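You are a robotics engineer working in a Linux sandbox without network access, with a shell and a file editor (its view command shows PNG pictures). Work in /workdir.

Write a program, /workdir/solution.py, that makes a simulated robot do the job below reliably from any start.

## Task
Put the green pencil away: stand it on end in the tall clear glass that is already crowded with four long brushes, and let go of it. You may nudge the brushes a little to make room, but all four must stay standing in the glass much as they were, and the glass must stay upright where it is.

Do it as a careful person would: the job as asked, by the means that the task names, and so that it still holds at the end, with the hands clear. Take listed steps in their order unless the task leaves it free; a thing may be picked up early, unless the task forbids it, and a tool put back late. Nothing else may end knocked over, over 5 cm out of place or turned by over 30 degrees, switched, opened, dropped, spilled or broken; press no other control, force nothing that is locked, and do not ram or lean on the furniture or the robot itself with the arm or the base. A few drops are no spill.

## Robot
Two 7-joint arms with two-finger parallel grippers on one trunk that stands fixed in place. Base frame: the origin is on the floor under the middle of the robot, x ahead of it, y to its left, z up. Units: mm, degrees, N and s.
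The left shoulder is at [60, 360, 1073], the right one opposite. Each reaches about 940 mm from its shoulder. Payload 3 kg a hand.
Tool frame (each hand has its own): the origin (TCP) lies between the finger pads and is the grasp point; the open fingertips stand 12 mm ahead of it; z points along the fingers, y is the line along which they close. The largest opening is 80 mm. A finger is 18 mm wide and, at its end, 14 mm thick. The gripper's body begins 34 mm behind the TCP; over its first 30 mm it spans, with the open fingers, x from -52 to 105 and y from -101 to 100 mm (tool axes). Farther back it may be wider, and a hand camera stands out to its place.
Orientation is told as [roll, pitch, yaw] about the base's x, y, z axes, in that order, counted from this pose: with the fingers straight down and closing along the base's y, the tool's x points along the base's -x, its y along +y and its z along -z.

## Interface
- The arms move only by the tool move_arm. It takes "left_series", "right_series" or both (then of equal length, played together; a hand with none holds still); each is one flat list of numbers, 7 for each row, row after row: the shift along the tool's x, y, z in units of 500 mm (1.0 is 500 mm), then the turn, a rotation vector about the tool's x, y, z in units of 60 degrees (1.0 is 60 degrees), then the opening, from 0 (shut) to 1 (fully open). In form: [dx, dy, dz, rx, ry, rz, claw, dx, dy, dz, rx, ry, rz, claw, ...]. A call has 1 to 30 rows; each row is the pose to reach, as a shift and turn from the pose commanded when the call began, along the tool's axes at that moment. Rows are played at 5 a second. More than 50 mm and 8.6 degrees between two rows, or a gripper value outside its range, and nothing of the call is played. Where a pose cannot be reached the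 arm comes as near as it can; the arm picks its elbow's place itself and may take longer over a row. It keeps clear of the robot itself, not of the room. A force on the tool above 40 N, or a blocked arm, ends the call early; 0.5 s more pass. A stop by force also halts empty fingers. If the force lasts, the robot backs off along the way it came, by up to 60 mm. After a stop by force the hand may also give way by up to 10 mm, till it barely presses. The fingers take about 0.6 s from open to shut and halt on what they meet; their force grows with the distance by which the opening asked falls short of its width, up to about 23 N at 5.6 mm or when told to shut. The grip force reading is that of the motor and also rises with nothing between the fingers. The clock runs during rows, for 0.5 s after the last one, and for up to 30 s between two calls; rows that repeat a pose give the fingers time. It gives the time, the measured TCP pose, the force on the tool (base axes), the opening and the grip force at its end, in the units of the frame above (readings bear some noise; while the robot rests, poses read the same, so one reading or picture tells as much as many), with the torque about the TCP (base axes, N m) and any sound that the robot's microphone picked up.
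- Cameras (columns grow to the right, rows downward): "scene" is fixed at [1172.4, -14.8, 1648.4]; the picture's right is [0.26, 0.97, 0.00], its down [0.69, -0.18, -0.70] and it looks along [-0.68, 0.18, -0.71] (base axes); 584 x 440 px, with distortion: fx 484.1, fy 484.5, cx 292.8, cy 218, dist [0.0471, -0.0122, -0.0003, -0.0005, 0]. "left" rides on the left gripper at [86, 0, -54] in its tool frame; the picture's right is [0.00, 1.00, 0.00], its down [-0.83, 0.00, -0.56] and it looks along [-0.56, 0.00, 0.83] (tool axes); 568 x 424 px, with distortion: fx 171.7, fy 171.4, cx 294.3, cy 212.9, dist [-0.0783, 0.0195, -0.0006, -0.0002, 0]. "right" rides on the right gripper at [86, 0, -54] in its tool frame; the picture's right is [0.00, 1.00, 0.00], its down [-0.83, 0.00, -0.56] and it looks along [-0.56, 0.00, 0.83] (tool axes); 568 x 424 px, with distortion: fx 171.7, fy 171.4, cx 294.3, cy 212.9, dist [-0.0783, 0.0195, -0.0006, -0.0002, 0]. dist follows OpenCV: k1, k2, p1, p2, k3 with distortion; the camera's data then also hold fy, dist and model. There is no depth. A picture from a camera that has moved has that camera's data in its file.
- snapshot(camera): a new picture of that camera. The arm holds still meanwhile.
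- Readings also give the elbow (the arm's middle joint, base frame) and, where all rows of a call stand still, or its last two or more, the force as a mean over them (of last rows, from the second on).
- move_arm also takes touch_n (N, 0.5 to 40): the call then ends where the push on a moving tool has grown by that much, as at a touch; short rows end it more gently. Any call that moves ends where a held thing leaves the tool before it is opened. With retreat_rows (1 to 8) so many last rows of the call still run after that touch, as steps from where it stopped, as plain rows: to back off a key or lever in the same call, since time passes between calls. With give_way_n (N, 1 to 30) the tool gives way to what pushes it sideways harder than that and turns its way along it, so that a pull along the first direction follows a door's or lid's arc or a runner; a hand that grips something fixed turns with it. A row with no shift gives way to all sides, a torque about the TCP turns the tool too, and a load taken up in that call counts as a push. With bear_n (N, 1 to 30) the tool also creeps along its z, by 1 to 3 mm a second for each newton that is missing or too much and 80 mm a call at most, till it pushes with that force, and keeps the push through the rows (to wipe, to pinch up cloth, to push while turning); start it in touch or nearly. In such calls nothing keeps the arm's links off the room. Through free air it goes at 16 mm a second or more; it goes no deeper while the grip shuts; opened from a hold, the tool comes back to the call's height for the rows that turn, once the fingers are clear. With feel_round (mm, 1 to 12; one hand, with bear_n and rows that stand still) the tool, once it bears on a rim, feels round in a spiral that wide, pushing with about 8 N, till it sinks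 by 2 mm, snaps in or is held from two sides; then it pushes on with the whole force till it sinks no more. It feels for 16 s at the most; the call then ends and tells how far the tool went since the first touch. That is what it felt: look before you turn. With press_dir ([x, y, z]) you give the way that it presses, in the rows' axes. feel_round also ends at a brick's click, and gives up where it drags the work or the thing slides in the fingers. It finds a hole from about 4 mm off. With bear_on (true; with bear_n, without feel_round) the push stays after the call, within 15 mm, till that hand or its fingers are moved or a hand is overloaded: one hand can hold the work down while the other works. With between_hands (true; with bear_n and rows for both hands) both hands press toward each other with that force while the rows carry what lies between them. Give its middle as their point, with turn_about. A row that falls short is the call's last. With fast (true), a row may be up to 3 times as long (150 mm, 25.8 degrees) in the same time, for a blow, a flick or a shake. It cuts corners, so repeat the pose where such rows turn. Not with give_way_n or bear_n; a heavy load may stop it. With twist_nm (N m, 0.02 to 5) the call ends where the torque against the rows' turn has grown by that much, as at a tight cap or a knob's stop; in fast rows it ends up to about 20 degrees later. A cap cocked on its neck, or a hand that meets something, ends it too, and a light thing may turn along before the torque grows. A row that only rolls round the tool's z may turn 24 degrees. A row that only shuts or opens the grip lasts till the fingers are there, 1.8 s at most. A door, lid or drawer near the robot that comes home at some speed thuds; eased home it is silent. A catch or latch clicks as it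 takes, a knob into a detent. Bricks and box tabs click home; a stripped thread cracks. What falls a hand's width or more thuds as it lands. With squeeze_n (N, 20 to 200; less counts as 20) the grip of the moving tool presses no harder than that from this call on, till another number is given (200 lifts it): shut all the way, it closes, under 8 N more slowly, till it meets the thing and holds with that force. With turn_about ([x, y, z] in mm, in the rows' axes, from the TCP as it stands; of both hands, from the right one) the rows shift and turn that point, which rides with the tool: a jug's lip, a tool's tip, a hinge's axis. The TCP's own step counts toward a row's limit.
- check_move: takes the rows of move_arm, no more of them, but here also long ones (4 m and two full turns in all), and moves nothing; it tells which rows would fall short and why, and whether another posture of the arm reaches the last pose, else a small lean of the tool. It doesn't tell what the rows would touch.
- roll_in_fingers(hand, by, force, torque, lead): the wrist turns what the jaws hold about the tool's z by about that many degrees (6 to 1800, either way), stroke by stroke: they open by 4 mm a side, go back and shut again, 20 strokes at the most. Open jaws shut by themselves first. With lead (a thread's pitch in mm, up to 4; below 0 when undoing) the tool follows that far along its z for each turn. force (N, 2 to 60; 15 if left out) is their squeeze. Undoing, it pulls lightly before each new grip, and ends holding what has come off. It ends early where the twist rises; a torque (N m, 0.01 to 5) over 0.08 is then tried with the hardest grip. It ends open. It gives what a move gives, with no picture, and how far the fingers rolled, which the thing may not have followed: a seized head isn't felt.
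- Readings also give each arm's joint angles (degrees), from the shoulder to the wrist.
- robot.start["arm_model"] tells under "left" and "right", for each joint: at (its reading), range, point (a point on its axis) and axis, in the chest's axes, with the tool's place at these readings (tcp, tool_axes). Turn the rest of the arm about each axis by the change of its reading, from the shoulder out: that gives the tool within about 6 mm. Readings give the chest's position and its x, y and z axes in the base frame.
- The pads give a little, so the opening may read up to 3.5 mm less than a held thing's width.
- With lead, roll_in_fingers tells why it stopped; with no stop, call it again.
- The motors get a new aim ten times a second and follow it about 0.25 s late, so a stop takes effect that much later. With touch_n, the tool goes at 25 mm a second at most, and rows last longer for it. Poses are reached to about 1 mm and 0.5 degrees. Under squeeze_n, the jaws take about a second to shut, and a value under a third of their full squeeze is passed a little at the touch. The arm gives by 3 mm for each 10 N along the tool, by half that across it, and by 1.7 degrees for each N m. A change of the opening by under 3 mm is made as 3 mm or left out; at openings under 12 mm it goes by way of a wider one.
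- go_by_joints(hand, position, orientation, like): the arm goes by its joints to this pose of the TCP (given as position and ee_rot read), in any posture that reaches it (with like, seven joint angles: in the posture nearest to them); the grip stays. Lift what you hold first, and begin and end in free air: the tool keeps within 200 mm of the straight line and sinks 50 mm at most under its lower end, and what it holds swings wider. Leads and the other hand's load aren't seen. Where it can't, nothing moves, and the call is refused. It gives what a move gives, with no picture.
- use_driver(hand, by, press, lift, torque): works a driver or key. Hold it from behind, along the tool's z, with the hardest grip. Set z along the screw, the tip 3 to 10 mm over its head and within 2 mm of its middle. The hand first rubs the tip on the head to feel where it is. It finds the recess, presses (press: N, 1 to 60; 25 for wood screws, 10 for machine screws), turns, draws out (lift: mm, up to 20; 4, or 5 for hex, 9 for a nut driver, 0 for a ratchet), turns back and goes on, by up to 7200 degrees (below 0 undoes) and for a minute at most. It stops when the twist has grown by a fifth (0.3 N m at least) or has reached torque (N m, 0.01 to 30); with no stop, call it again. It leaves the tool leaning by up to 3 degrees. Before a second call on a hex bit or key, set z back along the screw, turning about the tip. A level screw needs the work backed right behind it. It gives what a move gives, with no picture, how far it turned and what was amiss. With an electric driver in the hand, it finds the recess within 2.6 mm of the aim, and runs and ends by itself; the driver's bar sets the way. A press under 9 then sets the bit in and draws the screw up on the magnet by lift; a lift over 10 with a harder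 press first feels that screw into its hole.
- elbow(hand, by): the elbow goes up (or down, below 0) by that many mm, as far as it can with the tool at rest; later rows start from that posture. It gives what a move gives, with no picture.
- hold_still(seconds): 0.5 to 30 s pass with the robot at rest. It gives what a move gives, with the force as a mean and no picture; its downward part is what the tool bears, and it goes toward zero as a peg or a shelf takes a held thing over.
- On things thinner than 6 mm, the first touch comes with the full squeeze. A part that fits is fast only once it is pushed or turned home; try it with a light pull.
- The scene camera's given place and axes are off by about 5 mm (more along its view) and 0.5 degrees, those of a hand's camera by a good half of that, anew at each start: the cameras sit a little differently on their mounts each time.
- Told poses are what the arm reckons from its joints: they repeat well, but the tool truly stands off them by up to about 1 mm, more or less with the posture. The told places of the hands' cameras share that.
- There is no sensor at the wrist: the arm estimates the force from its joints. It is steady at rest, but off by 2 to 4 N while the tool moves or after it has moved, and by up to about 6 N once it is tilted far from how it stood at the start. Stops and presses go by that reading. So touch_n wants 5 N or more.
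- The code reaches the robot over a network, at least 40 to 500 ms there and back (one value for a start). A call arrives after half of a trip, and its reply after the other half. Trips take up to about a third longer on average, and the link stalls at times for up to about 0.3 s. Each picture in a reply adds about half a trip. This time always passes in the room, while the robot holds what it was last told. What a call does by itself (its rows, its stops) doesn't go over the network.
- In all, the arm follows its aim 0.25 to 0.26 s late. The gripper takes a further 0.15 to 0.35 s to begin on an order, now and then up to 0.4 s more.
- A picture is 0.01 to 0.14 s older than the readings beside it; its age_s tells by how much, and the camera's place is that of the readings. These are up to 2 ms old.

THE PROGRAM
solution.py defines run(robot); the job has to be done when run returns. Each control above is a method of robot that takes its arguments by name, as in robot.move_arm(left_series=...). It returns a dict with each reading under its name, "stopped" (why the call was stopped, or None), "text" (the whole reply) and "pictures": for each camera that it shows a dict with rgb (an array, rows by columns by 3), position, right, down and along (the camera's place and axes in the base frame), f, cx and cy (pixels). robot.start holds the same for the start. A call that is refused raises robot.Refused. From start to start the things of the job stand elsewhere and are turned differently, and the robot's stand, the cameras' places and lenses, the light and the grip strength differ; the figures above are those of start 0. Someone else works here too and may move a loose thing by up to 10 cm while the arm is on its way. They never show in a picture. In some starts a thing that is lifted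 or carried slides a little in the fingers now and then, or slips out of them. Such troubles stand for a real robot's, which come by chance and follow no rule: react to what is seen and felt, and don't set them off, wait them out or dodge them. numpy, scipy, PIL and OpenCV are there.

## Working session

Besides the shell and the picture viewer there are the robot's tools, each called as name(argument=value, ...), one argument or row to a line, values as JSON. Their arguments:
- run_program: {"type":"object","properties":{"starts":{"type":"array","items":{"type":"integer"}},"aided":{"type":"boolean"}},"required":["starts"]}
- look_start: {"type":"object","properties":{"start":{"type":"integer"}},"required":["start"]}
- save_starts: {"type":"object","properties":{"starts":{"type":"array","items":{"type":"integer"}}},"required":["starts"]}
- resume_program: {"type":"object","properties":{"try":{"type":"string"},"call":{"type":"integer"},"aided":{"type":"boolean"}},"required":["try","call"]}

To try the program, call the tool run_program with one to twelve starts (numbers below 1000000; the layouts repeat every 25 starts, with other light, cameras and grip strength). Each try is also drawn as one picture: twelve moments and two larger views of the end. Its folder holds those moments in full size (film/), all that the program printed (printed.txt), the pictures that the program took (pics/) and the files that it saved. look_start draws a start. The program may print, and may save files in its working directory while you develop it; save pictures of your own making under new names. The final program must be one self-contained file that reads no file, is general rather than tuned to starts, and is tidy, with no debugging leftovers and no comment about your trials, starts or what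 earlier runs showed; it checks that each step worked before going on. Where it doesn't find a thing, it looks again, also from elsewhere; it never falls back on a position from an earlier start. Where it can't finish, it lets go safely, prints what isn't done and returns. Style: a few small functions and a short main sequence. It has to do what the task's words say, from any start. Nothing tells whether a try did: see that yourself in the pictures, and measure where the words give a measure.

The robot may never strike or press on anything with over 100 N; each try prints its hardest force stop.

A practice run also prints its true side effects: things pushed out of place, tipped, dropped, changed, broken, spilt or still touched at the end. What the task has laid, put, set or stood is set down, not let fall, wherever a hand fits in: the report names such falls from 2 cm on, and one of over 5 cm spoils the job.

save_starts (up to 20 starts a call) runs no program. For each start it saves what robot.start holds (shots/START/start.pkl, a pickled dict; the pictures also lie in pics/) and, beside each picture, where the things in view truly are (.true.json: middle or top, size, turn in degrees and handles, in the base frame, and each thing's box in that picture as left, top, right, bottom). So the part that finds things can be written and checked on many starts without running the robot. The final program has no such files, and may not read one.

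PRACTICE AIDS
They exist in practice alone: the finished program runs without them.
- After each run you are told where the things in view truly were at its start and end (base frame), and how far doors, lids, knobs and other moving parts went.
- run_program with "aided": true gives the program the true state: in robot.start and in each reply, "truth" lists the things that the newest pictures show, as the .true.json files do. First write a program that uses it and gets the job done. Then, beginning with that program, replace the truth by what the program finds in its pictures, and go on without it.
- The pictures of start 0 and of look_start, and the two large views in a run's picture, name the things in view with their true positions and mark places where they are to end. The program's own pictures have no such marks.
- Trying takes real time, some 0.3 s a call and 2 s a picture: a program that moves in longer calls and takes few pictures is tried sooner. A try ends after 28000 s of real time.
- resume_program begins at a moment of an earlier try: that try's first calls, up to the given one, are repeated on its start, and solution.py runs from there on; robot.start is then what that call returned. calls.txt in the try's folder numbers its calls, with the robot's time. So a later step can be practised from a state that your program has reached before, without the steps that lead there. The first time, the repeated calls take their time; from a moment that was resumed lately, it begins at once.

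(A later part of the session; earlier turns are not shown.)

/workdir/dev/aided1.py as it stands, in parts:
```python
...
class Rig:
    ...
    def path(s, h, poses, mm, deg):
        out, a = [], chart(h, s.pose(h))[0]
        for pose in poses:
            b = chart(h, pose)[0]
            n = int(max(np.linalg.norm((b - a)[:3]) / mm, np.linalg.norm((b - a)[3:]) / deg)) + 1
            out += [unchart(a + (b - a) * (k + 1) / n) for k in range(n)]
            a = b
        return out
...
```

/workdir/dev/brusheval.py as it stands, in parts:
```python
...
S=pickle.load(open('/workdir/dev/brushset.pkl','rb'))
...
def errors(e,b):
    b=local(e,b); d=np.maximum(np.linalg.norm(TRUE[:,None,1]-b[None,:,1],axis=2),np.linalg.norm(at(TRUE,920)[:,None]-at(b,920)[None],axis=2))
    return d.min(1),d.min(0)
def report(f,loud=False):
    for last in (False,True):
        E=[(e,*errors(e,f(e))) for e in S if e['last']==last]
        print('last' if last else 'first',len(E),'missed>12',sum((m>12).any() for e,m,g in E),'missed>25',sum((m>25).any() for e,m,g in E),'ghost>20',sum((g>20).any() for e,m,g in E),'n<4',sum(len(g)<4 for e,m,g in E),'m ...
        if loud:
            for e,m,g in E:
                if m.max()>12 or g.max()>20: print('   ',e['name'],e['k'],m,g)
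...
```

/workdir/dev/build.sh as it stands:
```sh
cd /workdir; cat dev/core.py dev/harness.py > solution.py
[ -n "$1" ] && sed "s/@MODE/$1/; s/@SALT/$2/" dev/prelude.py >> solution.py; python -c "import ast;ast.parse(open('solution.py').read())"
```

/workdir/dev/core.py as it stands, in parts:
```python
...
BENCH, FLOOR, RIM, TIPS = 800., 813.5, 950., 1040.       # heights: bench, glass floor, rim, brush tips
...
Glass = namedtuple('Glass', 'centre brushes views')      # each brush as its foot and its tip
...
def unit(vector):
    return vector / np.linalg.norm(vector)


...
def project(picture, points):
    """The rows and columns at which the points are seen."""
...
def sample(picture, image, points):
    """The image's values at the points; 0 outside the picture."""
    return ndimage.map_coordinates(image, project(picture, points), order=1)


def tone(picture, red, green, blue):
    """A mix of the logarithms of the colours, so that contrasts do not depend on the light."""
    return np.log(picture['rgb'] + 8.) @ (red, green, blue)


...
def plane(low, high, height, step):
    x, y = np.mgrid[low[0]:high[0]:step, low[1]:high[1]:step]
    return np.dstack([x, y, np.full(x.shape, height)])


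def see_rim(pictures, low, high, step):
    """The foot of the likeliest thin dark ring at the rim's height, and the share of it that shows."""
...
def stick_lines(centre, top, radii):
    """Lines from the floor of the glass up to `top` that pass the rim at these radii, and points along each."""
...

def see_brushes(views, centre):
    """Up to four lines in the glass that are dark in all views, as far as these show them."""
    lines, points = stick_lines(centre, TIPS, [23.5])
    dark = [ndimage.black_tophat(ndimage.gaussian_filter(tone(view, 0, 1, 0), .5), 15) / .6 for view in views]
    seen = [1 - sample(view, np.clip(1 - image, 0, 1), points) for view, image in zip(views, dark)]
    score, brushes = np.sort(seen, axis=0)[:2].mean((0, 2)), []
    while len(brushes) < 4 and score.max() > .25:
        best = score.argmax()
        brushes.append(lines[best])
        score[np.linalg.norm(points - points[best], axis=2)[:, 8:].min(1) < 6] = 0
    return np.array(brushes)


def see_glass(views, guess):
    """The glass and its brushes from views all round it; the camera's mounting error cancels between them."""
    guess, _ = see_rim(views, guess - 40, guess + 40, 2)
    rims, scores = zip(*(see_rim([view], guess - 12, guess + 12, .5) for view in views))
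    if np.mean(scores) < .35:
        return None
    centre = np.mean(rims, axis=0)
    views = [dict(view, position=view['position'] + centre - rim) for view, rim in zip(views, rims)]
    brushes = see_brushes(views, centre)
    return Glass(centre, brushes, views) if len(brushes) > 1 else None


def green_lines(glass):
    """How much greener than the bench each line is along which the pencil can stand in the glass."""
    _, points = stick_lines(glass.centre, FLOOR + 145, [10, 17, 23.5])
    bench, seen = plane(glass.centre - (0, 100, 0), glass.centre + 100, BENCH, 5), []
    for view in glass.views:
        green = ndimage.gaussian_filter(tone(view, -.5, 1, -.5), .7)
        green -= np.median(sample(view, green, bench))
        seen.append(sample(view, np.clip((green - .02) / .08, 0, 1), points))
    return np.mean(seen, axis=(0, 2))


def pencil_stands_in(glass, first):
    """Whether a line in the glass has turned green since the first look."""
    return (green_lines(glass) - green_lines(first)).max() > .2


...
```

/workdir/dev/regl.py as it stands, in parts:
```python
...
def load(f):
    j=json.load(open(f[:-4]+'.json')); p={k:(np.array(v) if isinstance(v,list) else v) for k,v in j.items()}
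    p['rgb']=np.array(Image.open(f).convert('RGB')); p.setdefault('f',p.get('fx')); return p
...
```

```bash
cd /workdir; cat > dev/brushvar.py <<'E'
import sys; sys.path.insert(0,'/workdir/dev')
from brusheval import *
from collections import defaultdict
lines0,points0=stick_lines(np.zeros(3),TIPS,[23.5])
def ev(v,mix,size,norm): return np.clip(ndimage.black_tophat(ndimage.gaussian_filter(tone(v,*mix),.5),size)/norm,0,1)
EV={'g':lambda v:ev(v,(0,1,0),15,.6),'g.4':lambda v:ev(v,(0,1,0),15,.4),'g.3/21':lambda v:ev(v,(0,1,0),21,.3),'red':lambda v:ev(v,(-.5,1.5,0),15,.5)}
def pick(e,views,seen,keep,low,width=4):
    out=[]; seen=seen.copy(); ok=np.ones(len(lines0))
    for _ in range(4):
        score=np.sort(seen,axis=0)[:low].mean((0,2))*ok
        b=score.argmax(); line=lines0[b]+e['centre']; out.append(line)
        ok[np.linalg.norm(points0[:,8:]-points0[b,8:],axis=2).min(1)<6]=0
        if keep<1:
            for s,v in zip(seen,views):
                n=unit(np.cross(*(line-v['position'])))
                s[np.abs(points0@n+(e['centre']-v['position'])@n)<width]*=keep
    return np.array(out)
def scene_view(e):
    rim,sc=see_rim([e['scene']],e['centre']-20,e['centre']+20,.5)
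    return dict(e['scene'],position=e['scene']['position']+e['centre']-rim) if sc>.3 else None
if __name__=='__main__':
    R=defaultdict(list); part=int(sys.argv[1])
    for e in [e for e in S if not e['last']][part::2]:
        sv=scene_view(e); allv=e['views']+([sv] if sv else [])
        pr=[project(v,points0+e['centre']) for v in allv]
        for name,f in EV.items():
            seen=np.array([1-ndimage.map_coordinates(1-f(v),p,order=1) for v,p in zip(allv,pr)],np.float32)
            for n,low in ((3,2),(3,3),(4,2),(4,3)):
                for keep in (1,.7,.4):
                    R[name,n,low,keep].append((e['name'],*errors(e,pick(e,allv[:n],seen[:n],keep,low))))
    pickle.dump(dict(R),open(f'/workdir/dev/bv{part}.pkl','wb'))
E
cat > dev/bvrep.py <<'E'
import pickle,numpy as np
A,B=(pickle.load(open(f'/workdir/dev/bv{p}.pkl','rb')) for p in (0,1))
rows=[]
for k in A:
    E=A[k]+B[k]; m=np.array([e[1] for e in E]); g=np.array([e[2] for e in E])
    rows.append((m.mean(),k,f'n {len(E)} >8 {(m.max(1)>8).sum()} >12 {(m.max(1)>12).sum()} >18 {(m.max(1)>18).sum()} b1>10 {(m[:,0]>10).sum()} b4>10 {(m[:,3]>10).sum()} ghost {(g.max(1)>20).sum()}'))
for r in sorted(rows,key=lambda r:r[0]): print(f'{r[0]:.2f}',r[1],r[2])
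E
export OMP_NUM_THREADS=1; time (python dev/brushvar.py 0 & python dev/brushvar.py 1; wait); python dev/bvrep.py
```

```text
2.84 ('g', 4, 3, 0.7) n 113 >8 9 >12 4 >18 0 b1>10 1 b4>10 4 ghost 0
2.85 ('red', 4, 3, 0.7) n 113 >8 9 >12 3 >18 0 b1>10 0 b4>10 4 ghost 0
2.88 ('red', 4, 3, 1) n 113 >8 13 >12 5 >18 0 b1>10 1 b4>10 5 ghost 0
2.95 ('g', 4, 3, 1) n 113 >8 16 >12 6 >18 0 b1>10 0 b4>10 8 ghost 0
3.01 ('g.4', 4, 3, 0.7) n 113 >8 12 >12 4 >18 1 b1>10 2 b4>10 6 ghost 0
3.02 ('g', 4, 2, 0.7) n 113 >8 8 >12 3 >18 0 b1>10 1 b4>10 2 ghost 0
3.05 ('g', 3, 3, 0.7) n 113 >8 11 >12 3 >18 1 b1>10 2 b4>10 3 ghost 1
3.06 ('red', 4, 2, 0.7) n 113 >8 9 >12 5 >18 1 b1>10 1 b4>10 1 ghost 0
3.07 ('g.4', 4, 3, 1) n 113 >8 17 >12 9 >18 0 b1>10 3 b4>10 8 ghost 0
3.11 ('red', 4, 2, 1) n 113 >8 14 >12 10 >18 0 b1>10 1 b4>10 6 ghost 0
3.13 ('g', 3, 2, 0.7) n 113 >8 12 >12 3 >18 0 b1>10 0 b4>10 4 ghost 0
3.17 ('g', 4, 3, 0.4) n 113 >8 20 >12 12 >18 0 b1>10 1 b4>10 13 ghost 1
3.17 ('red', 3, 3, 0.7) n 113 >8 15 >12 6 >18 1 b1>10 0 b4>10 6 ghost 0
3.20 ('g.4', 4, 2, 0.7) n 113 >8 9 >12 5 >18 0 b1>10 1 b4>10 3 ghost 0
3.21 ('g', 4, 2, 1) n 113 >8 21 >12 5 >18 0 b1>10 1 b4>10 7 ghost 0
3.22 ('g.3/21', 4, 3, 0.7) n 113 >8 13 >12 4 >18 0 b1>10 4 b4>10 4 ghost 0
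3.22 ('g.3/21', 4, 3, 1) n 113 >8 16 >12 4 >18 0 b1>10 2 b4>10 5 ghost 0
3.23 ('g.4', 3, 3, 0.7) n 113 >8 13 >12 6 >18 1 b1>10 0 b4>10 6 ghost 0
3.25 ('red', 4, 3, 0.4) n 113 >8 18 >12 10 >18 0 b1>10 3 b4>10 11 ghost 0
3.26 ('red', 3, 2, 0.7) n 113 >8 16 >12 5 >18 0 b1>10 1 b4>10 5 ghost 0
3.32 ('g.4', 4, 2, 1) n 113 >8 19 >12 8 >18 0 b1>10 1 b4>10 7 ghost 0
3.32 ('g', 4, 2, 0.4) n 113 >8 16 >12 7 >18 0 b1>10 1 b4>10 7 ghost 0
3.33 ('g.3/21', 4, 2, 1) n 113 >8 15 >12 6 >18 0 b1>10 2 b4>10 3 ghost 0
3.33 ('g.4', 3, 2, 0.7) n 113 >8 16 >12 6 >18 0 b1>10 1 b4>10 4 ghost 0
3.33 ('red', 4, 2, 0.4) n 113 >8 16 >12 6 >18 1 b1>10 1 b4>10 6 ghost 0
3.43 ('g', 3, 3, 1) n 113 >8 21 >12 14 >18 2 b1>10 9 b4>10 12 ghost 1
3.47 ('g', 3, 3, 0.4) n 113 >8 21 >12 12 >18 3 b1>10 1 b4>10 11 ghost 4
3.49 ('g.3/21', 4, 2, 0.7) n 113 >8 14 >12 8 >18 0 b1>10 4 b4>10 3 ghost 0
3.50 ('g.4', 4, 3, 0.4) n 113 >8 27 >12 12 >18 1 b1>10 4 b4>10 14 ghost 0
3.52 ('red', 3, 3, 1) n 113 >8 23 >12 16 >18 1 b1>10 7 b4>10 14 ghost 1
3.53 ('g.4', 3, 3, 0.4) n 113 >8 20 >12 12 >18 1 b1>10 1 b4>10 12 ghost 0
3.57 ('g', 3, 2, 0.4) n 113 >8 25 >12 14 >18 0 b1>10 1 b4>10 8 ghost 4
3.58 ('g', 3, 2, 1) n 113 >8 22 >12 16 >18 2 b1>10 10 b4>10 13 ghost 1
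3.58 ('g.4', 3, 3, 1) n 113 >8 23 >12 17 >18 2 b1>10 7 b4>10 15 ghost 1
3.61 ('red', 3, 2, 1) n 113 >8 24 >12 17 >18 1 b1>10 8 b4>10 14 ghost 1
3.63 ('red', 3, 3, 0.4) n 113 >8 20 >12 13 >18 3 b1>10 1 b4>10 10 ghost 4
3.69 ('g.4', 4, 2, 0.4) n 113 >8 25 >12 11 >18 1 b1>10 5 b4>10 7 ghost 0
3.72 ('g.4', 3, 2, 0.4) n 113 >8 26 >12 16 >18 2 b1>10 5 b4>10 9 ghost 1
3.72 ('g.4', 3, 2, 1) n 113 >8 27 >12 19 >18 1 b1>10 9 b4>10 16 ghost 1
3.74 ('red', 3, 2, 0.4) n 113 >8 25 >12 15 >18 1 b1>10 4 b4>10 8 ghost 3
3.79 ('g.3/21', 4, 3, 0.4) n 113 >8 29 >12 12 >18 0 b1>10 2 b4>10 11 ghost 0
3.84 ('g.3/21', 3, 3, 0.7) n 113 >8 29 >12 13 >18 2 b1>10 5 b4>10 11 ghost 0
3.87 ('g.3/21', 3, 2, 0.7) n 113 >8 30 >12 13 >18 1 b1>10 7 b4>10 10 ghost 0
4.12 ('g.3/21', 3, 2, 1) n 113 >8 33 >12 23 >18 1 b1>10 10 b4>10 18 ghost 0
4.12 ('g.3/21', 3, 3, 1) n 113 >8 34 >12 24 >18 3 b1>10 10 b4>10 18 ghost 0
4.21 ('g.3/21', 4, 2, 0.4) n 113 >8 37 >12 19 >18 1 b1>10 7 b4>10 12 ghost 0
4.44 ('g.3/21', 3, 3, 0.4) n 113 >8 42 >12 26 >18 2 b1>10 10 b4>10 20 ghost 4
4.49 ('g.3/21', 3, 2, 0.4) n 113 >8 43 >12 27 >18 1 b1>10 12 b4>10 17 ghost 2
real	4m7.568s
user	8m4.463s
sys	0m1.183s
```

```bash
cd /workdir; python - <<'E'
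s=open('dev/core.py').read()
i=s.index('def see_brushes'); j=s.index('def see_glass')
s=s[:i]+'''def see_brushes(views, centre):
    """Up to four lines in the glass that are dark in all views; what one line covers counts less for the next."""
    lines, points = stick_lines(centre, TIPS, [23.5])
    dark = [ndimage.black_tophat(ndimage.gaussian_filter(tone(view, 0, 1, 0), .5), 15) / .6 for view in views]
    seen = [1 - sample(view, np.clip(1 - image, 0, 1), points) for view, image in zip(views, dark)]
    free, brushes = np.ones(len(lines)), []
    while len(brushes) < 4 and (score := free * np.sort(seen, axis=0)[:2].mean((0, 2))).max() > .2:
        best = score.argmax()
        brushes.append(lines[best])
        free[np.linalg.norm(points - points[best], axis=2)[:, 8:].min(1) < 6] = 0
        for view, darkness in zip(views, seen):
            across = unit(np.cross(*(lines[best] - view['position'])))
            darkness[np.abs((points - view['position']) @ across) < 4] *= .7
    return np.array(brushes)


'''+s[j:]
open('dev/core.py','w').write(s)
E
python - <<'E'
import sys,time; sys.path.insert(0,'/workdir/dev')
from brusheval import *
t=time.time()
for e in S: e['new']=core.see_brushes(e['views'],e['centre'])
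print((time.time()-t)/len(S))
report(lambda e: e['new'],True)
first={e['name']:e for e in S if e['k']==0}
sh=[np.linalg.norm(first[e['name']]['new'][:,None,1]-e['new'][:,1],axis=2).min(1).max() for e in S if e['last'] and e['name'] in first]
print(np.sort(sh)[-8:])
E
awk 'length>120' dev/core.py
```

```text
0.21807385027945578
first 113 missed>12 3 missed>25 0 ghost>20 0 n<4 0 mean 3.13
    runs/029_start16 0 [ 3.8  5.8  3.7 14. ] [7.8 3.8 5.8 3.7]
    runs/032_start48 0 [ 1.6  0.6  2.7 14.8] [ 1.6 14.8  0.6  2.7]
    runs/045_start444 0 [ 3.7  8.   4.2 16.3] [8.  3.7 4.2 5.2]
last 109 missed>12 22 missed>25 0 ghost>20 17 n<4 0 mean 3.95
    runs/028_start113 2 [ 6.6 14.   6.7  2.6] [ 2.6  6.6 62.9  6.7]
    runs/029_start23 1 [ 3.2  5.4 20.  12.2] [12.2  3.2  5.4 60.4]
    runs/032_start29 4 [16.6  3.2  4.5  1.4] [ 3.2  1.4  4.5 56.5]
    runs/032_start48 1 [ 1.3  0.6  2.1 12.2] [ 1.3 12.2  0.6  2.1]
    runs/032_start55 2 [17.4  2.6  4.   7.3] [ 2.6  7.3  4.  53.9]
    runs/032_start91 2 [18.8 11.   8.6 14.1] [11.  18.8  8.6 17.2]
    runs/033_start305 2 [17.4  2.6  4.   7.3] [ 2.6  7.3  4.  55.7]
    runs/033_start311 1 [13.5  5.   1.4  2.5] [ 5.   1.4  2.5 38.3]
    runs/043_start405 3 [ 3.7  2.7 10.2  7.9] [ 2.7  7.9  3.7 53.9]
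    runs/043_start411 1 [12.1  5.3  1.2  0.7] [ 5.3  0.7  1.2 47.8]
    runs/044_start412 4 [ 2.3  1.9 15.7  2.7] [ 2.7  2.3  1.9 44.3]
    runs/044_start423 4 [ 3.4  0.6  1.7 16.2] [3.4 0.6 1.7 8.2]
    runs/045_start437 2 [ 1.3 14.5  1.1  2.7] [ 2.7  1.3 51.1  1.1]
    runs/045_start438 2 [ 6.6  3.3 11.9  4.6] [ 6.6  4.6  3.3 60.7]
    runs/045_start441 3 [15.6 13.8  6.   6.6] [13.8 15.6  6.   6.6]
    runs/045_start445 5 [ 2.7 16.9  2.5  1.8] [ 1.8  2.7  2.5 31.3]
    runs/045_start446 3 [ 2.5  6.1  2.6 13.5] [ 2.5  6.1  2.6 13.5]
    runs/045_start448 4 [ 2.1  0.6  2.7 15.2] [ 2.1  0.6 15.2  2.7]
    runs/046_start455 2 [3.7 0.3 9.  7.9] [ 0.3  7.9  3.7 52.5]
    runs/047_start458 3 [17.4  2.7  3.2  2.9] [ 3.2  2.7 37.8  2.9]
    runs/049_start462 2 [ 2.2  3.4  9.9 14.5] [ 9.9  3.4  2.2 38.6]
    runs/049_start466 3 [12.5 13.8  8.5  9. ] [13.8 12.5  8.5  9. ]
    runs/049_start473 2 [ 2.1  0.6  6.5 12.6] [ 2.1  0.6 12.6  6.5]
    runs/051_start483 3 [16.4  3.1  3.2 11.6] [ 3.1  3.2 58.1 11.9]
    runs/051_start486 1 [12.9  1.9  1.2  2.8] [ 1.2  1.9  2.8 51.2]
[15.7 16.6 16.9 18.2 18.4 18.6 19.5 20.8]
```

```bash
cd /workdir; python - <<'E'
s=open('dev/core.py').read()
i=s.index('def see_brushes'); j=s.index('def see_glass')
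s=s[:i]+'''def green_parts(view, centre):
    """How much greener than the bench round the glass each pixel is, from 0 to 1."""
    green = ndimage.gaussian_filter(tone(view, -.5, 1, -.5), .7)
    green -= np.median(sample(view, green, plane(centre - (0, 100, 0), centre + 100, BENCH, 5)))
    return np.clip((green - .02) / .08, 0, 1)


def dark_parts(view, centre):
    """How much each pixel looks like part of a thin dark thing that is not green, from 0 to 1."""
    dark = ndimage.black_tophat(ndimage.gaussian_filter(tone(view, 0, 1, 0), .5), 15)
    return np.clip(dark / .6, 0, 1) * (1 - green_parts(view, centre))


def see_brushes(views, centre):
    """Up to four lines in the glass that are dark in all views; what one line covers counts less for the next."""
    lines, points = stick_lines(centre, TIPS, [23.5])
    seen = [1 - sample(view, 1 - dark_parts(view, centre), points) for view in views]
    free, brushes = np.ones(len(lines)), []
    while len(brushes) < 4 and (score := free * np.sort(seen, axis=0)[:2].mean((0, 2))).max() > .2:
        best = score.argmax()
        brushes.append(lines[best])
        free[np.linalg.norm(points - points[best], axis=2)[:, 8:].min(1) < 6] = 0
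        for view, darkness in zip(views, seen):
            across = unit(np.cross(*(lines[best] - view['position'])))
            darkness[np.abs((points - view['position']) @ across) < 4] *= .7
    return np.array(brushes)


'''+s[j:]
i=s.index('def green_lines'); j=s.index('def pencil_stands_in')
s=s[:i]+'''def green_lines(glass):
    """How green each line is along which the pencil can stand in the glass."""
    _, points = stick_lines(glass.centre, FLOOR + 145, [10, 17, 23.5])
    return np.mean([sample(view, green_parts(view, glass.centre), points) for view in glass.views], axis=(0, 2))


'''+s[j:]
open('dev/core.py','w').write(s)
E
python - <<'E'
import sys,time; sys.path.insert(0,'/workdir/dev')
from brusheval import *
import core_v12
for e in S: e['new']=core.see_brushes(e['views'],e['centre'])
report(lambda e: e['new'],True)
first={e['name']:e for e in S if e['k']==0}
sh=[np.linalg.norm(first[e['name']]['new'][:,None,1]-e['new'][:,1],axis=2).min(1).max() for e in S if e['last'] and e['name'] in first]
print(np.sort(sh)[-8:])
g=Glass(S[1]['centre'],None,S[1]['views']); print('green_lines unchanged:',np.abs(core.green_lines(g)-core_v12.green_lines(g)).max())
E
awk 'length>120' dev/core.py
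```

```text
first 113 missed>12 9 missed>25 0 ghost>20 1 n<4 0 mean 3.57
    runs/029_start16 0 [ 3.8  1.  10.8 13.4] [10.8  1.  11.5  3.8]
    runs/032_start48 0 [ 1.6  0.6  2.7 14.8] [ 1.6 14.8  0.6  2.7]
    runs/044_start417 0 [22.1  7.3  2.1  6.2] [ 2.1  7.3  6.2 59.1]
    runs/044_start421 0 [ 1.3  6.   4.  13.1] [ 4.   1.3  6.  18.5]
    runs/045_start444 0 [ 3.7  8.   4.2 16.3] [8.  3.7 4.2 5.2]
    runs/045_start446 0 [ 2.5  3.4  7.1 16.9] [ 7.1  2.5  3.4 16.9]
    runs/046_start453 0 [13.7  1.3  4.2  5.3] [5.3 8.5 1.3 4.2]
    runs/049_start466 0 [18.9 14.6  3.4  5.7] [ 3.4  5.7 14.9 10.4]
    runs/049_start473 0 [ 1.7  0.6  1.9 15.2] [ 1.7 15.2  1.9  0.6]
last 109 missed>12 11 missed>25 0 ghost>20 1 n<4 0 mean 3.69
    runs/029_start23 1 [ 3.2  3.4  6.  12.2] [12.2  3.2  3.4  6. ]
    runs/032_start48 1 [ 2.1  0.6  2.1 12.2] [ 2.1 12.2  0.6  2.1]
    runs/032_start91 2 [23.2 12.3  9.4 16.7] [12.3  9.4 23.2 13.2]
    runs/033_start309 3 [ 3.7  2.6  6.4 14.4] [2.6 9.9 3.7 6.4]
    runs/044_start414 1 [ 8.2  2.4  4.4 12.3] [ 8.2 12.3  2.4  4.4]
    runs/045_start441 3 [16.9 12.   5.8  6.6] [12.   5.8  6.6 16.9]
    runs/045_start446 3 [ 2.5  7.7  1.4 14.3] [ 2.5  1.4 14.3  7.7]
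    runs/045_start448 4 [ 2.1  0.6  1.7 14.8] [ 2.1  0.6  1.7 14.8]
    runs/049_start462 2 [ 4.8  1.7  2.3 14.5] [9.9 1.7 4.8 2.3]
    runs/049_start466 3 [20.6 13.8  8.5  9. ] [13.8  8.5  9.  16. ]
    runs/049_start473 2 [ 1.7  2.6  2.7 12.6] [ 1.7 12.6  2.6  2.7]
[13.  14.  14.3 15.8 16.3 16.9 18.  56.9]
green_lines unchanged: 0.0
```

```bash
cd /workdir; md5sum solution.py dev/core_v12.py dev/core.py; diff dev/core_v12.py dev/core.py; wc -l solution.py
```

```text
af938027213c1421a2b8f2dc3c3bd6d6  solution.py
af938027213c1421a2b8f2dc3c3bd6d6  dev/core_v12.py
5f1c142f098b5c23eb848c3c118b8424  dev/core.py
237a238,250
> def green_parts(view, centre):
>     """How much greener than the bench round the glass each pixel is, from 0 to 1."""
>     green = ndimage.gaussian_filter(tone(view, -.5, 1, -.5), .7)
>     green -= np.median(sample(view, green, plane(centre - (0, 100, 0), centre + 100, BENCH, 5)))
>     return np.clip((green - .02) / .08, 0, 1)
> 
> 
> def dark_parts(view, centre):
>     """How much each pixel looks like part of a thin dark thing that is not green, from 0 to 1."""
>     dark = ndimage.black_tophat(ndimage.gaussian_filter(tone(view, 0, 1, 0), .5), 15)
>     return np.clip(dark / .6, 0, 1) * (1 - green_parts(view, centre))
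> 
> 
239c252
<     """Up to four lines in the glass that are dark in all views, as far as these show them."""
---
>     """Up to four lines in the glass that are dark in all views; what one line covers counts less for the next."""
241,244c254,256
<     dark = [ndimage.black_tophat(ndimage.gaussian_filter(tone(view, 0, 1, 0), .5), 15) / .6 for view in views]
<     seen = [1 - sample(view, np.clip(1 - image, 0, 1), points) for view, image in zip(views, dark)]
<     score, brushes = np.sort(seen, axis=0)[:2].mean((0, 2)), []
<     while len(brushes) < 4 and score.max() > .25:
---
>     seen = [1 - sample(view, 1 - dark_parts(view, centre), points) for view in views]
>     free, brushes = np.ones(len(lines)), []
>     while len(brushes) < 4 and (score := free * np.sort(seen, axis=0)[:2].mean((0, 2))).max() > .2:
247c259,262
<         score[np.linalg.norm(points - points[best], axis=2)[:, 8:].min(1) < 6] = 0
---
>         free[np.linalg.norm(points - points[best], axis=2)[:, 8:].min(1) < 6] = 0
>         for view, darkness in zip(views, seen):
>             across = unit(np.cross(*(lines[best] - view['position'])))
>             darkness[np.abs((points - view['position']) @ across) < 4] *= .7
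264c279
<     """How much greener than the bench each line is along which the pencil can stand in the glass."""
---
>     """How green each line is along which the pencil can stand in the glass."""
266,271c281
<     bench, seen = plane(glass.centre - (0, 100, 0), glass.centre + 100, BENCH, 5), []
<     for view in glass.views:
<         green = ndimage.gaussian_filter(tone(view, -.5, 1, -.5), .7)
<         green -= np.median(sample(view, green, bench))
<         seen.append(sample(view, np.clip((green - .02) / .08, 0, 1), points))
<     return np.mean(seen, axis=(0, 2))
---
>     return np.mean([sample(view, green_parts(view, glass.centre), points) for view in glass.views], axis=(0, 2))
802 solution.py
```

```bash
cd /workdir; cat dev/core.py | sed -n 1,420p
```

```text
"""Stand the green pencil in the glass of brushes.

The pencil is taken by its eraser end, turned upright and lowered into the
free side of the glass.  If it lies so that this grip cannot be had, it is first
laid or drawn to a better place.  Units: mm and degrees, in the base frame.
"""
from collections import namedtuple
from itertools import chain, islice, product

import cv2
import numpy as np
from scipy import ndimage
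from scipy.spatial.transform import Rotation

UP = np.array([0., 0., 1.])
FINGERS_DOWN = np.diag([-1., 1., -1.])
SIDE = {'left': 1, 'right': -1}
AREA = (500, -650), (1000, 750)                          # the part of the bench that is searched
BENCH, FLOOR, RIM, TIPS = 800., 813.5, 950., 1040.       # heights: bench, glass floor, rim, brush tips
CLEAR, HIGH = 1130., 1220.                               # travel heights: empty or level, pencil upright
LENGTH, GREEN, HOLD = 172., (24., 158.), 14.             # along the pencil, from its eraser end
RESTING = [0, -21, -7, 126, -2, 75, -41]                 # the joint angles of a parked arm
SPOTS = 8, 30, 60, 86, 120, 152                          # where the pencil may be taken to move it on the bench
SLANTS = 0, 12, 22, -20, -33, -42                        # how far the hand may lean, toward its camera or away
PULL = 48.                                               # the length of a drag
ROUNDS = 30
FINGERS = np.array([                                     # boxes round the shut fingers and the hand, in tool axes
    [[-9, -14, -8], [9, 14, 12]], [[-10, -22, -20], [10, 22, -8]], [[-11, -26, -34], [11, 26, -20]]], float)
BODY = np.array([
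    [[-22, -102, -50], [22, 102, -34]], [[-32, -104, -100], [32, 104, -50]],
    [[-53, -20, -82], [-30, 20, -42]], [[72, -17, -82], [110, 17, -45]], [[30, -8, -100], [72, 8, -66]],
    [[-50, -100, -135], [50, 100, -100]], [[-55, -55, -270], [55, 55, -135]]], float)

Pose = namedtuple('Pose', 'p R')                         # the TCP and the tool's axes
Pencil = namedtuple('Pencil', 'end along')               # the eraser end and the way to the tip
Glass = namedtuple('Glass', 'centre brushes views')      # each brush as its foot and its tip
Bench = namedtuple('Bench', 'edge room')                 # the front edge's x; the free room round points
Placing = namedtuple('Placing', 'hand slant seat')
Plan = namedtuple('Plan', 'kind hand grip held route')   # held: the pencil in tool axes


class Mishap(Exception):
    """A step did not work out."""


# ---------------------------------------------------------------- geometry

def unit(vector):
    return vector / np.linalg.norm(vector)


def level(angle):
    return np.array([np.cos(np.radians(angle)), np.sin(np.radians(angle)), 0.])


def heading(vector):
    return np.degrees(np.arctan2(vector[1], vector[0]))


def wrap(angle):
    return (angle + 180) % 360 - 180


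def turn(vector):
    return Rotation.from_rotvec(vector, degrees=True).as_matrix()


def raised(pose, height):
    return Pose(pose.p + height * UP, pose.R)


def backed(pose, distance):
    return Pose(pose.p - distance * pose.R[:, 2], pose.R)


def on(pencil, distance):
    """The points that lie at these distances from the pencil's eraser end."""
    return pencil.end + np.multiply.outer(distance, pencil.along)


def in_tool(pose, pencil):
    return Pencil((pencil.end - pose.p) @ pose.R, pencil.along @ pose.R)


def in_room(pose, held):
    return Pencil(pose.p + pose.R @ held.end, pose.R @ held.along)


def grip_pose(point, along, toward, slant):
    """The pose whose fingertips just pass the pencil at `point`, leaning back by `slant`."""
    c, s = np.cos(np.radians(slant)), np.sin(np.radians(slant))
    x, z = s * toward - c * along, c * toward + s * along
    return Pose(point - (12 * c + 9 * abs(s) - 4) * toward, np.c_[x, np.cross(z, x), z])


# ---------------------------------------------------------------- the arm's reach and room

def shoulder(hand):
    return np.array([60., 360. * SIDE[hand], 1073.])


def stretch(hand, pose):
    """The distance from shoulder to wrist; the arm is straight at 719."""
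    x, y, z = (shoulder(hand) - pose.p) @ pose.R
    return np.hypot(z + 207, np.hypot(x, y) - 88)


def wrist_turn(hand, pose):
    """About the angle of the last joint, which runs from -209 to 119."""
    x, y, _ = (shoulder(hand) + 450 * UP - pose.p) @ pose.R
    return wrap(SIDE[hand] * heading((x, y)) + 45) - 45


def bend(hand, pose):
    """By how much level fingers point aside from the arm; the wrist cannot pass through straight."""
    return wrap(heading(pose.R[:, 2]) - heading(pose.p - shoulder(hand)))


def leeway(hand, pose):
    """What the arm has to spare at this pose and just before it, in mm of reach or degrees of the wrist."""
    wrist = wrist_turn(hand, pose)
    return min(719 - stretch(hand, pose), 719 - stretch(hand, backed(pose, 70)), 119 - wrist, wrist + 209)


def aloft(hand, pose, height=CLEAR, limit=680):
    """The pose at a travel height, drawn in toward the shoulder as far as the reach asks."""
    pose = raised(pose, height - pose.p[2])
    while stretch(hand, pose) > limit:
        pose = Pose(pose.p + 5 * level(heading(shoulder(hand) - pose.p)), pose.R)
    return pose


def chart(hand, pose):
    """Position, swing and twist of a pose, the twist counted the way the wrist can turn."""
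    z = pose.R[:, 2]
    swing = np.cross(-UP, z) / np.sinc(np.arccos(np.clip(-z[2], -1, 1)) / np.pi) * 180 / np.pi
    near = heading(pose.p - shoulder(hand)) + SIDE[hand] * wrist_turn(hand, pose)
    return np.r_[pose.p, swing[:2], near + wrap(heading(-(turn(-swing) @ pose.R)[:, 0]) - near)]


def between(hand, poses, step, angle):
    """The poses after the first, filled in so that no step is longer than given."""
    path = []
    for a, b in zip(poses, poses[1:]):
        a, b = chart(hand, a), chart(hand, b)
        count = int(max(np.linalg.norm((b - a)[:3]) / step, np.linalg.norm((b - a)[3:]) / angle)) + 1
        for *place, swing_x, swing_y, twist in np.linspace(a, b, count + 1)[1:]:
            path.append(Pose(np.array(place), turn([swing_x, swing_y, 0]) @ turn(twist * UP) @ FINGERS_DOWN))
    return path


def line_gap(line, points):
    return np.linalg.norm(points - on(line, np.clip((points - line.end) @ line.along, 0, LENGTH)), axis=1).min()


def hand_gap(pose, points, opening=14):
    boxes = np.r_[FINGERS + np.outer((-.5, .5), (0, opening, 0)), BODY]
    local = ((points - pose.p) @ pose.R)[:, None]
    return np.linalg.norm(local - np.clip(local, boxes[:, 0], boxes[:, 1]), axis=2).min()


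def forearm_gap(hand, pose, points):
    z = pose.R[:, 2]
    back = unit(shoulder(hand) + 250 * UP - pose.p + 207 * z)
    wrist = pose.p - 207 * z + 88 * unit(back - z * (back @ z))
    hub = wrist + 72 * SIDE[hand] * unit(np.cross(back, z))
    return min(line_gap(Pencil(start, back), points) for start in (wrist, hub)) - 64


def brush_points(glass, start, count):
    return np.concatenate([np.linspace(foot + start * (tip - foot), tip, count) for foot, tip in glass.brushes])


def path_gap(hand, poses, glass, held=None, opening=14):
    """How near the arm and a held pencil come to the glass and its brushes."""
    wall = [glass.centre + 30 * level(a) + z * UP for a in range(0, 360, 30) for z in np.linspace(BENCH, RIM, 8)]
    points = np.r_[wall, brush_points(glass, .65, 6)]
    return min(min(hand_gap(pose, points, opening), forearm_gap(hand, pose, points),
                   line_gap(in_room(pose, held), points) if held else np.inf)
               for pose in poses[:1] + between(hand, poses, 20, 8))


# ---------------------------------------------------------------- seeing

def project(picture, points):
    """The rows and columns at which the points are seen."""
    local = (points - picture['position']) @ np.array([picture[axis] for axis in ('right', 'down', 'along')]).T
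    x, y = np.moveaxis(local[..., :2] / np.maximum(local[..., 2:], 1), -1, 0)
    k1, k2, p1, p2, k3 = picture['dist']
    r = np.minimum(x * x + y * y, 5)
    gain = 1 + r * (k1 + r * (k2 + r * k3)) + 2 * (p1 * y + p2 * x)
    return np.array([picture['fy'] * (y * gain + p1 * r) + picture['cy'],
                     picture['f'] * (x * gain + p2 * r) + picture['cx']])


def sample(picture, image, points):
    """The image's values at the points; 0 outside the picture."""
    return ndimage.map_coordinates(image, project(picture, points), order=1)


def tone(picture, red, green, blue):
    """A mix of the logarithms of the colours, so that contrasts do not depend on the light."""
    return np.log(picture['rgb'] + 8.) @ (red, green, blue)


def greenness(picture):
    return tone(picture, -.7, 1, -.3)


def plane(low, high, height, step):
    x, y = np.mgrid[low[0]:high[0]:step, low[1]:high[1]:step]
    return np.dstack([x, y, np.full(x.shape, height)])


def see_rim(pictures, low, high, step):
    """The foot of the likeliest thin dark ring at the rim's height, and the share of it that shows."""
    grid, inside = plane(np.subtract(low, 40), np.add(high, 40), RIM, step), np.s_[int(40 / step):-int(40 / step)]
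    score = 0
    for picture in pictures:
        light = sample(picture, tone(picture, 0, 1, 0), grid)
        for angle in range(0, 360, 10):
            shifts = np.round(np.outer((25, 31, 37), level(angle)[:2]) / step).astype(int)
            inner, ring, outer = (np.roll(light, -shift, (0, 1)) for shift in shifts)
            score += np.clip((np.minimum(inner, outer) - ring) / .15, 0, 1) * (ring > 1) / (36 * len(pictures))
    score = ndimage.gaussian_filter(score, 1 / step)[inside, inside]
    return grid[inside, inside].reshape(-1, 3)[score.argmax()] * (1, 1, 0), score.max()


def stick_lines(centre, top, radii):
    """Lines from the floor of the glass up to `top` that pass the rim at these radii, and points along each."""
    feet = [foot for foot in plane((-24, -24), (25, 25), FLOOR, 4).reshape(-1, 3) if np.hypot(*foot[:2]) < 25]
    rests = [radius * level(angle) + RIM * UP for radius in radii for angle in range(0, 360, 4)]
    reach = (top - FLOOR) / (RIM - FLOOR)
    lines = centre + np.array([(foot, foot + reach * (rest - foot)) for foot in feet for rest in rests])
    return lines, lines[:, :1] + np.linspace(.25, .95, 24)[:, None] * np.diff(lines, axis=1)


def green_parts(view, centre):
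    """How much greener than the bench round the glass each pixel is, from 0 to 1."""
    green = ndimage.gaussian_filter(tone(view, -.5, 1, -.5), .7)
    green -= np.median(sample(view, green, plane(centre - (0, 100, 0), centre + 100, BENCH, 5)))
    return np.clip((green - .02) / .08, 0, 1)


def dark_parts(view, centre):
    """How much each pixel looks like part of a thin dark thing that is not green, from 0 to 1."""
    dark = ndimage.black_tophat(ndimage.gaussian_filter(tone(view, 0, 1, 0), .5), 15)
    return np.clip(dark / .6, 0, 1) * (1 - green_parts(view, centre))


def see_brushes(views, centre):
    """Up to four lines in the glass that are dark in all views; what one line covers counts less for the next."""
    lines, points = stick_lines(centre, TIPS, [23.5])
    seen = [1 - sample(view, 1 - dark_parts(view, centre), points) for view in views]
    free, brushes = np.ones(len(lines)), []
    while len(brushes) < 4 and (score := free * np.sort(seen, axis=0)[:2].mean((0, 2))).max() > .2:
        best = score.argmax()
        brushes.append(lines[best])
        free[np.linalg.norm(points - points[best], axis=2)[:, 8:].min(1) < 6] = 0
        for view, darkness in zip(views, seen):
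            across = unit(np.cross(*(lines[best] - view['position'])))
            darkness[np.abs((points - view['position']) @ across) < 4] *= .7
    return np.array(brushes)


def see_glass(views, guess):
    """The glass and its brushes from views all round it; the camera's mounting error cancels between them."""
    guess, _ = see_rim(views, guess - 40, guess + 40, 2)
    rims, scores = zip(*(see_rim([view], guess - 12, guess + 12, .5) for view in views))
    if np.mean(scores) < .35:
        return None
    centre = np.mean(rims, axis=0)
    views = [dict(view, position=view['position'] + centre - rim) for view, rim in zip(views, rims)]
    brushes = see_brushes(views, centre)
    return Glass(centre, brushes, views) if len(brushes) > 1 else None


def green_lines(glass):
    """How green each line is along which the pencil can stand in the glass."""
    _, points = stick_lines(glass.centre, FLOOR + 145, [10, 17, 23.5])
    return np.mean([sample(view, green_parts(view, glass.centre), points) for view in glass.views], axis=(0, 2))


def pencil_stands_in(glass, first):
    """Whether a line in the glass has turned green since the first look."""
    return (green_lines(glass) - green_lines(first)).max() > .2


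def green_streak(picture):
    """The likeliest pencil-sized green streak on the bench: its score, its middle and its heading."""
    grid = plane(*AREA, BENCH + 4, 2)
    ridge = np.clip(ndimage.white_tophat(sample(picture, greenness(picture), grid), 9) / .2, 0, 1)
    around, found = plane((-70, -70), (71, 71), 0, 2), []
    for angle in range(0, 180, 3):
        short, off = np.abs(around @ level(angle)) < 66, np.abs(around @ level(angle + 90))
        line, flanks = short & (off < 2.5), short & (off > 8) & (off < 13)
        score = cv2.filter2D(ridge.astype(np.float32), -1, line / line.sum() - flanks / flanks.sum())
        found.append((score.max(), grid.reshape(-1, 3)[score.argmax()], angle))
    return max(found, key=lambda streak: streak[0])


def see_pencil(picture):
    """The pencil lying on the bench, or None unless the picture shows all of it."""
    score, middle, angle = green_streak(picture)
    if score < .6:
        return None
    s, w = np.mgrid[-100:100, -8:9]
    green = sample(picture, greenness(picture), middle + s[..., None] * level(angle) + w[..., None] * level(angle + 90))
    green = np.maximum(green - np.median(green[:, [0, -1]]), 1e-3)
    profile = ndimage.gaussian_filter1d(green[:, 5:-5].mean(1), 1.5)
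    body = np.flatnonzero(profile > np.median(profile[40:160]) / 2)
    body = max(np.split(body, np.flatnonzero(np.diff(body) > 30) + 1), key=len)
    axis = np.polyfit(s[body].ravel(), w[body].ravel(), 1, w=green[body].ravel())
    first, last = (middle + e * level(angle) + np.polyval(axis, e) * level(angle + 90) for e in s[body[[0, -1]], 0])
    middle, along = (first + last) / 2, unit(last - first)
    ways = [Pencil(middle - np.mean(GREEN) * way, way) for way in (along, -along)]
    pink = [sample(picture, tone(picture, .3, -1, .7), on(way, np.arange(3, 20))).mean() for way in ways]
    whole = abs(np.linalg.norm(last - first) - np.ptp(GREEN)) < 8 and np.ptp(pink) > .04
    return ways[np.argmax(pink)] if whole else None


def see_sag(picture, pose, held):
    """The angle by which the pencil has pivoted in the fingers, or None if it is not seen there."""
    across = unit(np.cross(pose.R @ held.along, picture['position'] - pose.p))
    angles = np.arange(-16, 26, .25)
    lines = np.array([on(in_room(Pose(pose.p, pose.R @ turn([0, a, 0])), held), np.arange(45, 155, 2)) for a in angles])
    green = sample(picture, greenness(picture), lines[:, None] + np.arange(-26, 26.1, .5)[:, None, None] * across)
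    ridge = ndimage.gaussian_filter1d(green[:, 18:-18] - np.maximum(green[:, :-36], green[:, 36:]), 3, axis=1)
    if np.mean(ridge > .05, axis=2).max() < .75:
        return None
    score = np.maximum(ridge, 0).mean(2).max(1)
    return np.average(angles, weights=np.maximum(score - .85 * score.max(), 0))


def see_bench(pictures, pencil, glass):
    """The bare part of the bench: the smooth patch round the pencil and the glass."""
    grid, beside = plane(*AREA, BENCH, 5), np.cross(UP, pencil.along)
    line = on(pencil, np.arange(0, LENGTH, 5))
    seeds = np.r_[line[::2] + np.copysign(25, beside[0]) * beside,
                  [glass.centre + 60 * level(angle) for angle in range(-60, 61, 10)]]

    def at(values, points):
        return ndimage.map_coordinates(values, (points - grid[0, 0]).T[:2] / 5, order=0)

    def seeded(smooth):
        patches = ndimage.label(ndimage.binary_opening(smooth, iterations=2))[0]
        return np.isin(patches, np.flatnonzero(np.bincount(at(patches, seeds))[1:] > 3) + 1)

    votes = 0
    for picture in pictures:
        light, warmth = (sample(picture, ndimage.gaussian_filter(tone(picture, *mix), .7), grid)
                         for mix in ((0, 1, 0), (1, 0, -1)))
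        edges = np.hypot(*(ndimage.gaussian_gradient_magnitude(values, .7) for values in (light, warmth)))
        votes += seeded((edges < .04) & (light > 1))
    under_pencil = np.linalg.norm(grid[:, :, None] - line, axis=3).min(2) < 24
    room = 5 * ndimage.distance_transform_edt(np.pad(seeded((votes > 1) | under_pencil), 1))[1:-1, 1:-1]
    return Bench(grid[np.argmax(np.sum(room > 0, axis=1) > 40), 0, 0], lambda points: at(room, points).min())


# ---------------------------------------------------------------- planning

def failures(pose, failed):
    """How often a step has gone wrong at about this place; it counts half if the hand was turned otherwise."""
    return sum(1 if np.trace(pose.R.T @ R) > 2.8 else .5 for p, R in failed if np.linalg.norm(pose.p - p) < 20)


def placings(glass, failed):
    """Poses for holding the pencil in the glass, leaning away from the brushes, each with its cost and kind."""
    brushes, tips = brush_points(glass, 0, 24), glass.brushes[:, 1]
    swept = np.concatenate([brush_points(glass, .65, 9)] + [tips - drop * UP for drop in range(10, 120, 10)])
    for side, (foot, rest) in product(range(0, 360, 15), ((9, 16), (4, 19), (0, 22))):
        along = unit((foot - rest) * level(side) + (FLOOR - RIM) * UP)
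        pencil = Pencil(glass.centre + foot * level(side) + FLOOR * UP - LENGTH * along, along)
        room = line_gap(pencil, brushes) - 7
        for way, slant in product(range(0, 360, 6) if room > 0 else (), (0, 10, 20)):
            seat = grip_pose(on(pencil, HOLD), along, unit(level(way) - along * (level(way) @ along)), slant)
            gap = hand_gap(seat, swept) - 4
            for hand in SIDE:
                far = max(stretch(hand, seat), stretch(hand, raised(seat, 160)))
                bent = abs(bend(hand, seat))
                if far < 712 and bent > 25 and gap > -3:
                    cost = max(0, far - 670) / 6 + max(0, 55 - bent) / 5 + rest / 8 - min(gap, 14) - min(room, 10)
                    yield cost + 4 * failures(seat, failed), (hand, slant, way // 18), Placing(hand, slant, seat)


def shortlists(glass, failed):
    """The best placings, one of each kind: first the best of all, then the best of the less suited hand."""
    best = {}
    for cost, kind, placing in sorted(placings(glass, failed), key=lambda entry: entry[0]):
        best.setdefault(kind, (cost, placing))
    entries = list(best.values())
    while entries:
        yield [placing for cost, placing in entries if cost < entries[0][0] + 3]
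        entries = [(cost, placing) for cost, placing in entries if placing.hand != entries[0][1].hand]


def approach(hand, grip):
    return [aloft(hand, backed(grip, 70)), backed(grip, 70), grip]


def finger_room(grip, bench):
    """How far from other things on the bench the opened fingers come down."""
    fingers = grip.p + np.outer((28, -28), grip.R[:, 1])
    return bench.room(np.maximum(fingers, (bench.edge + 15, -np.inf, 0)))


def carrying(hand, seat, bench, y):
    """The pose for carrying the pencil high: over the bench and leaning away from its edge, in case it falls."""
    place = np.array([np.clip(bench.edge + 95, 700, 820), y, HIGH])
    yaw = heading(place - shoulder(hand)) + SIDE[hand] * (20 if SIDE[hand] * bend(hand, seat) > 0 else -45)
    return Pose(place, turn(yaw * UP) @ turn([0, -55, 0]) @ turn(180 * UP) @ FINGERS_DOWN)


def watching(hand, shown):
    """The pose from which this hand's camera looks level at the pencil that is shown."""
    return Pose(shown.p + (-185, 205 * SIDE[hand], -10), turn(-55 * SIDE[hand] * UP) @ turn([0, -48, 0]) @ FINGERS_DOWN)


def direct_plans(pencil, glass, bench, options, failed, spare):
    """Ways to take the pencil by its eraser end and stand it in the glass, with so much room to spare."""
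```

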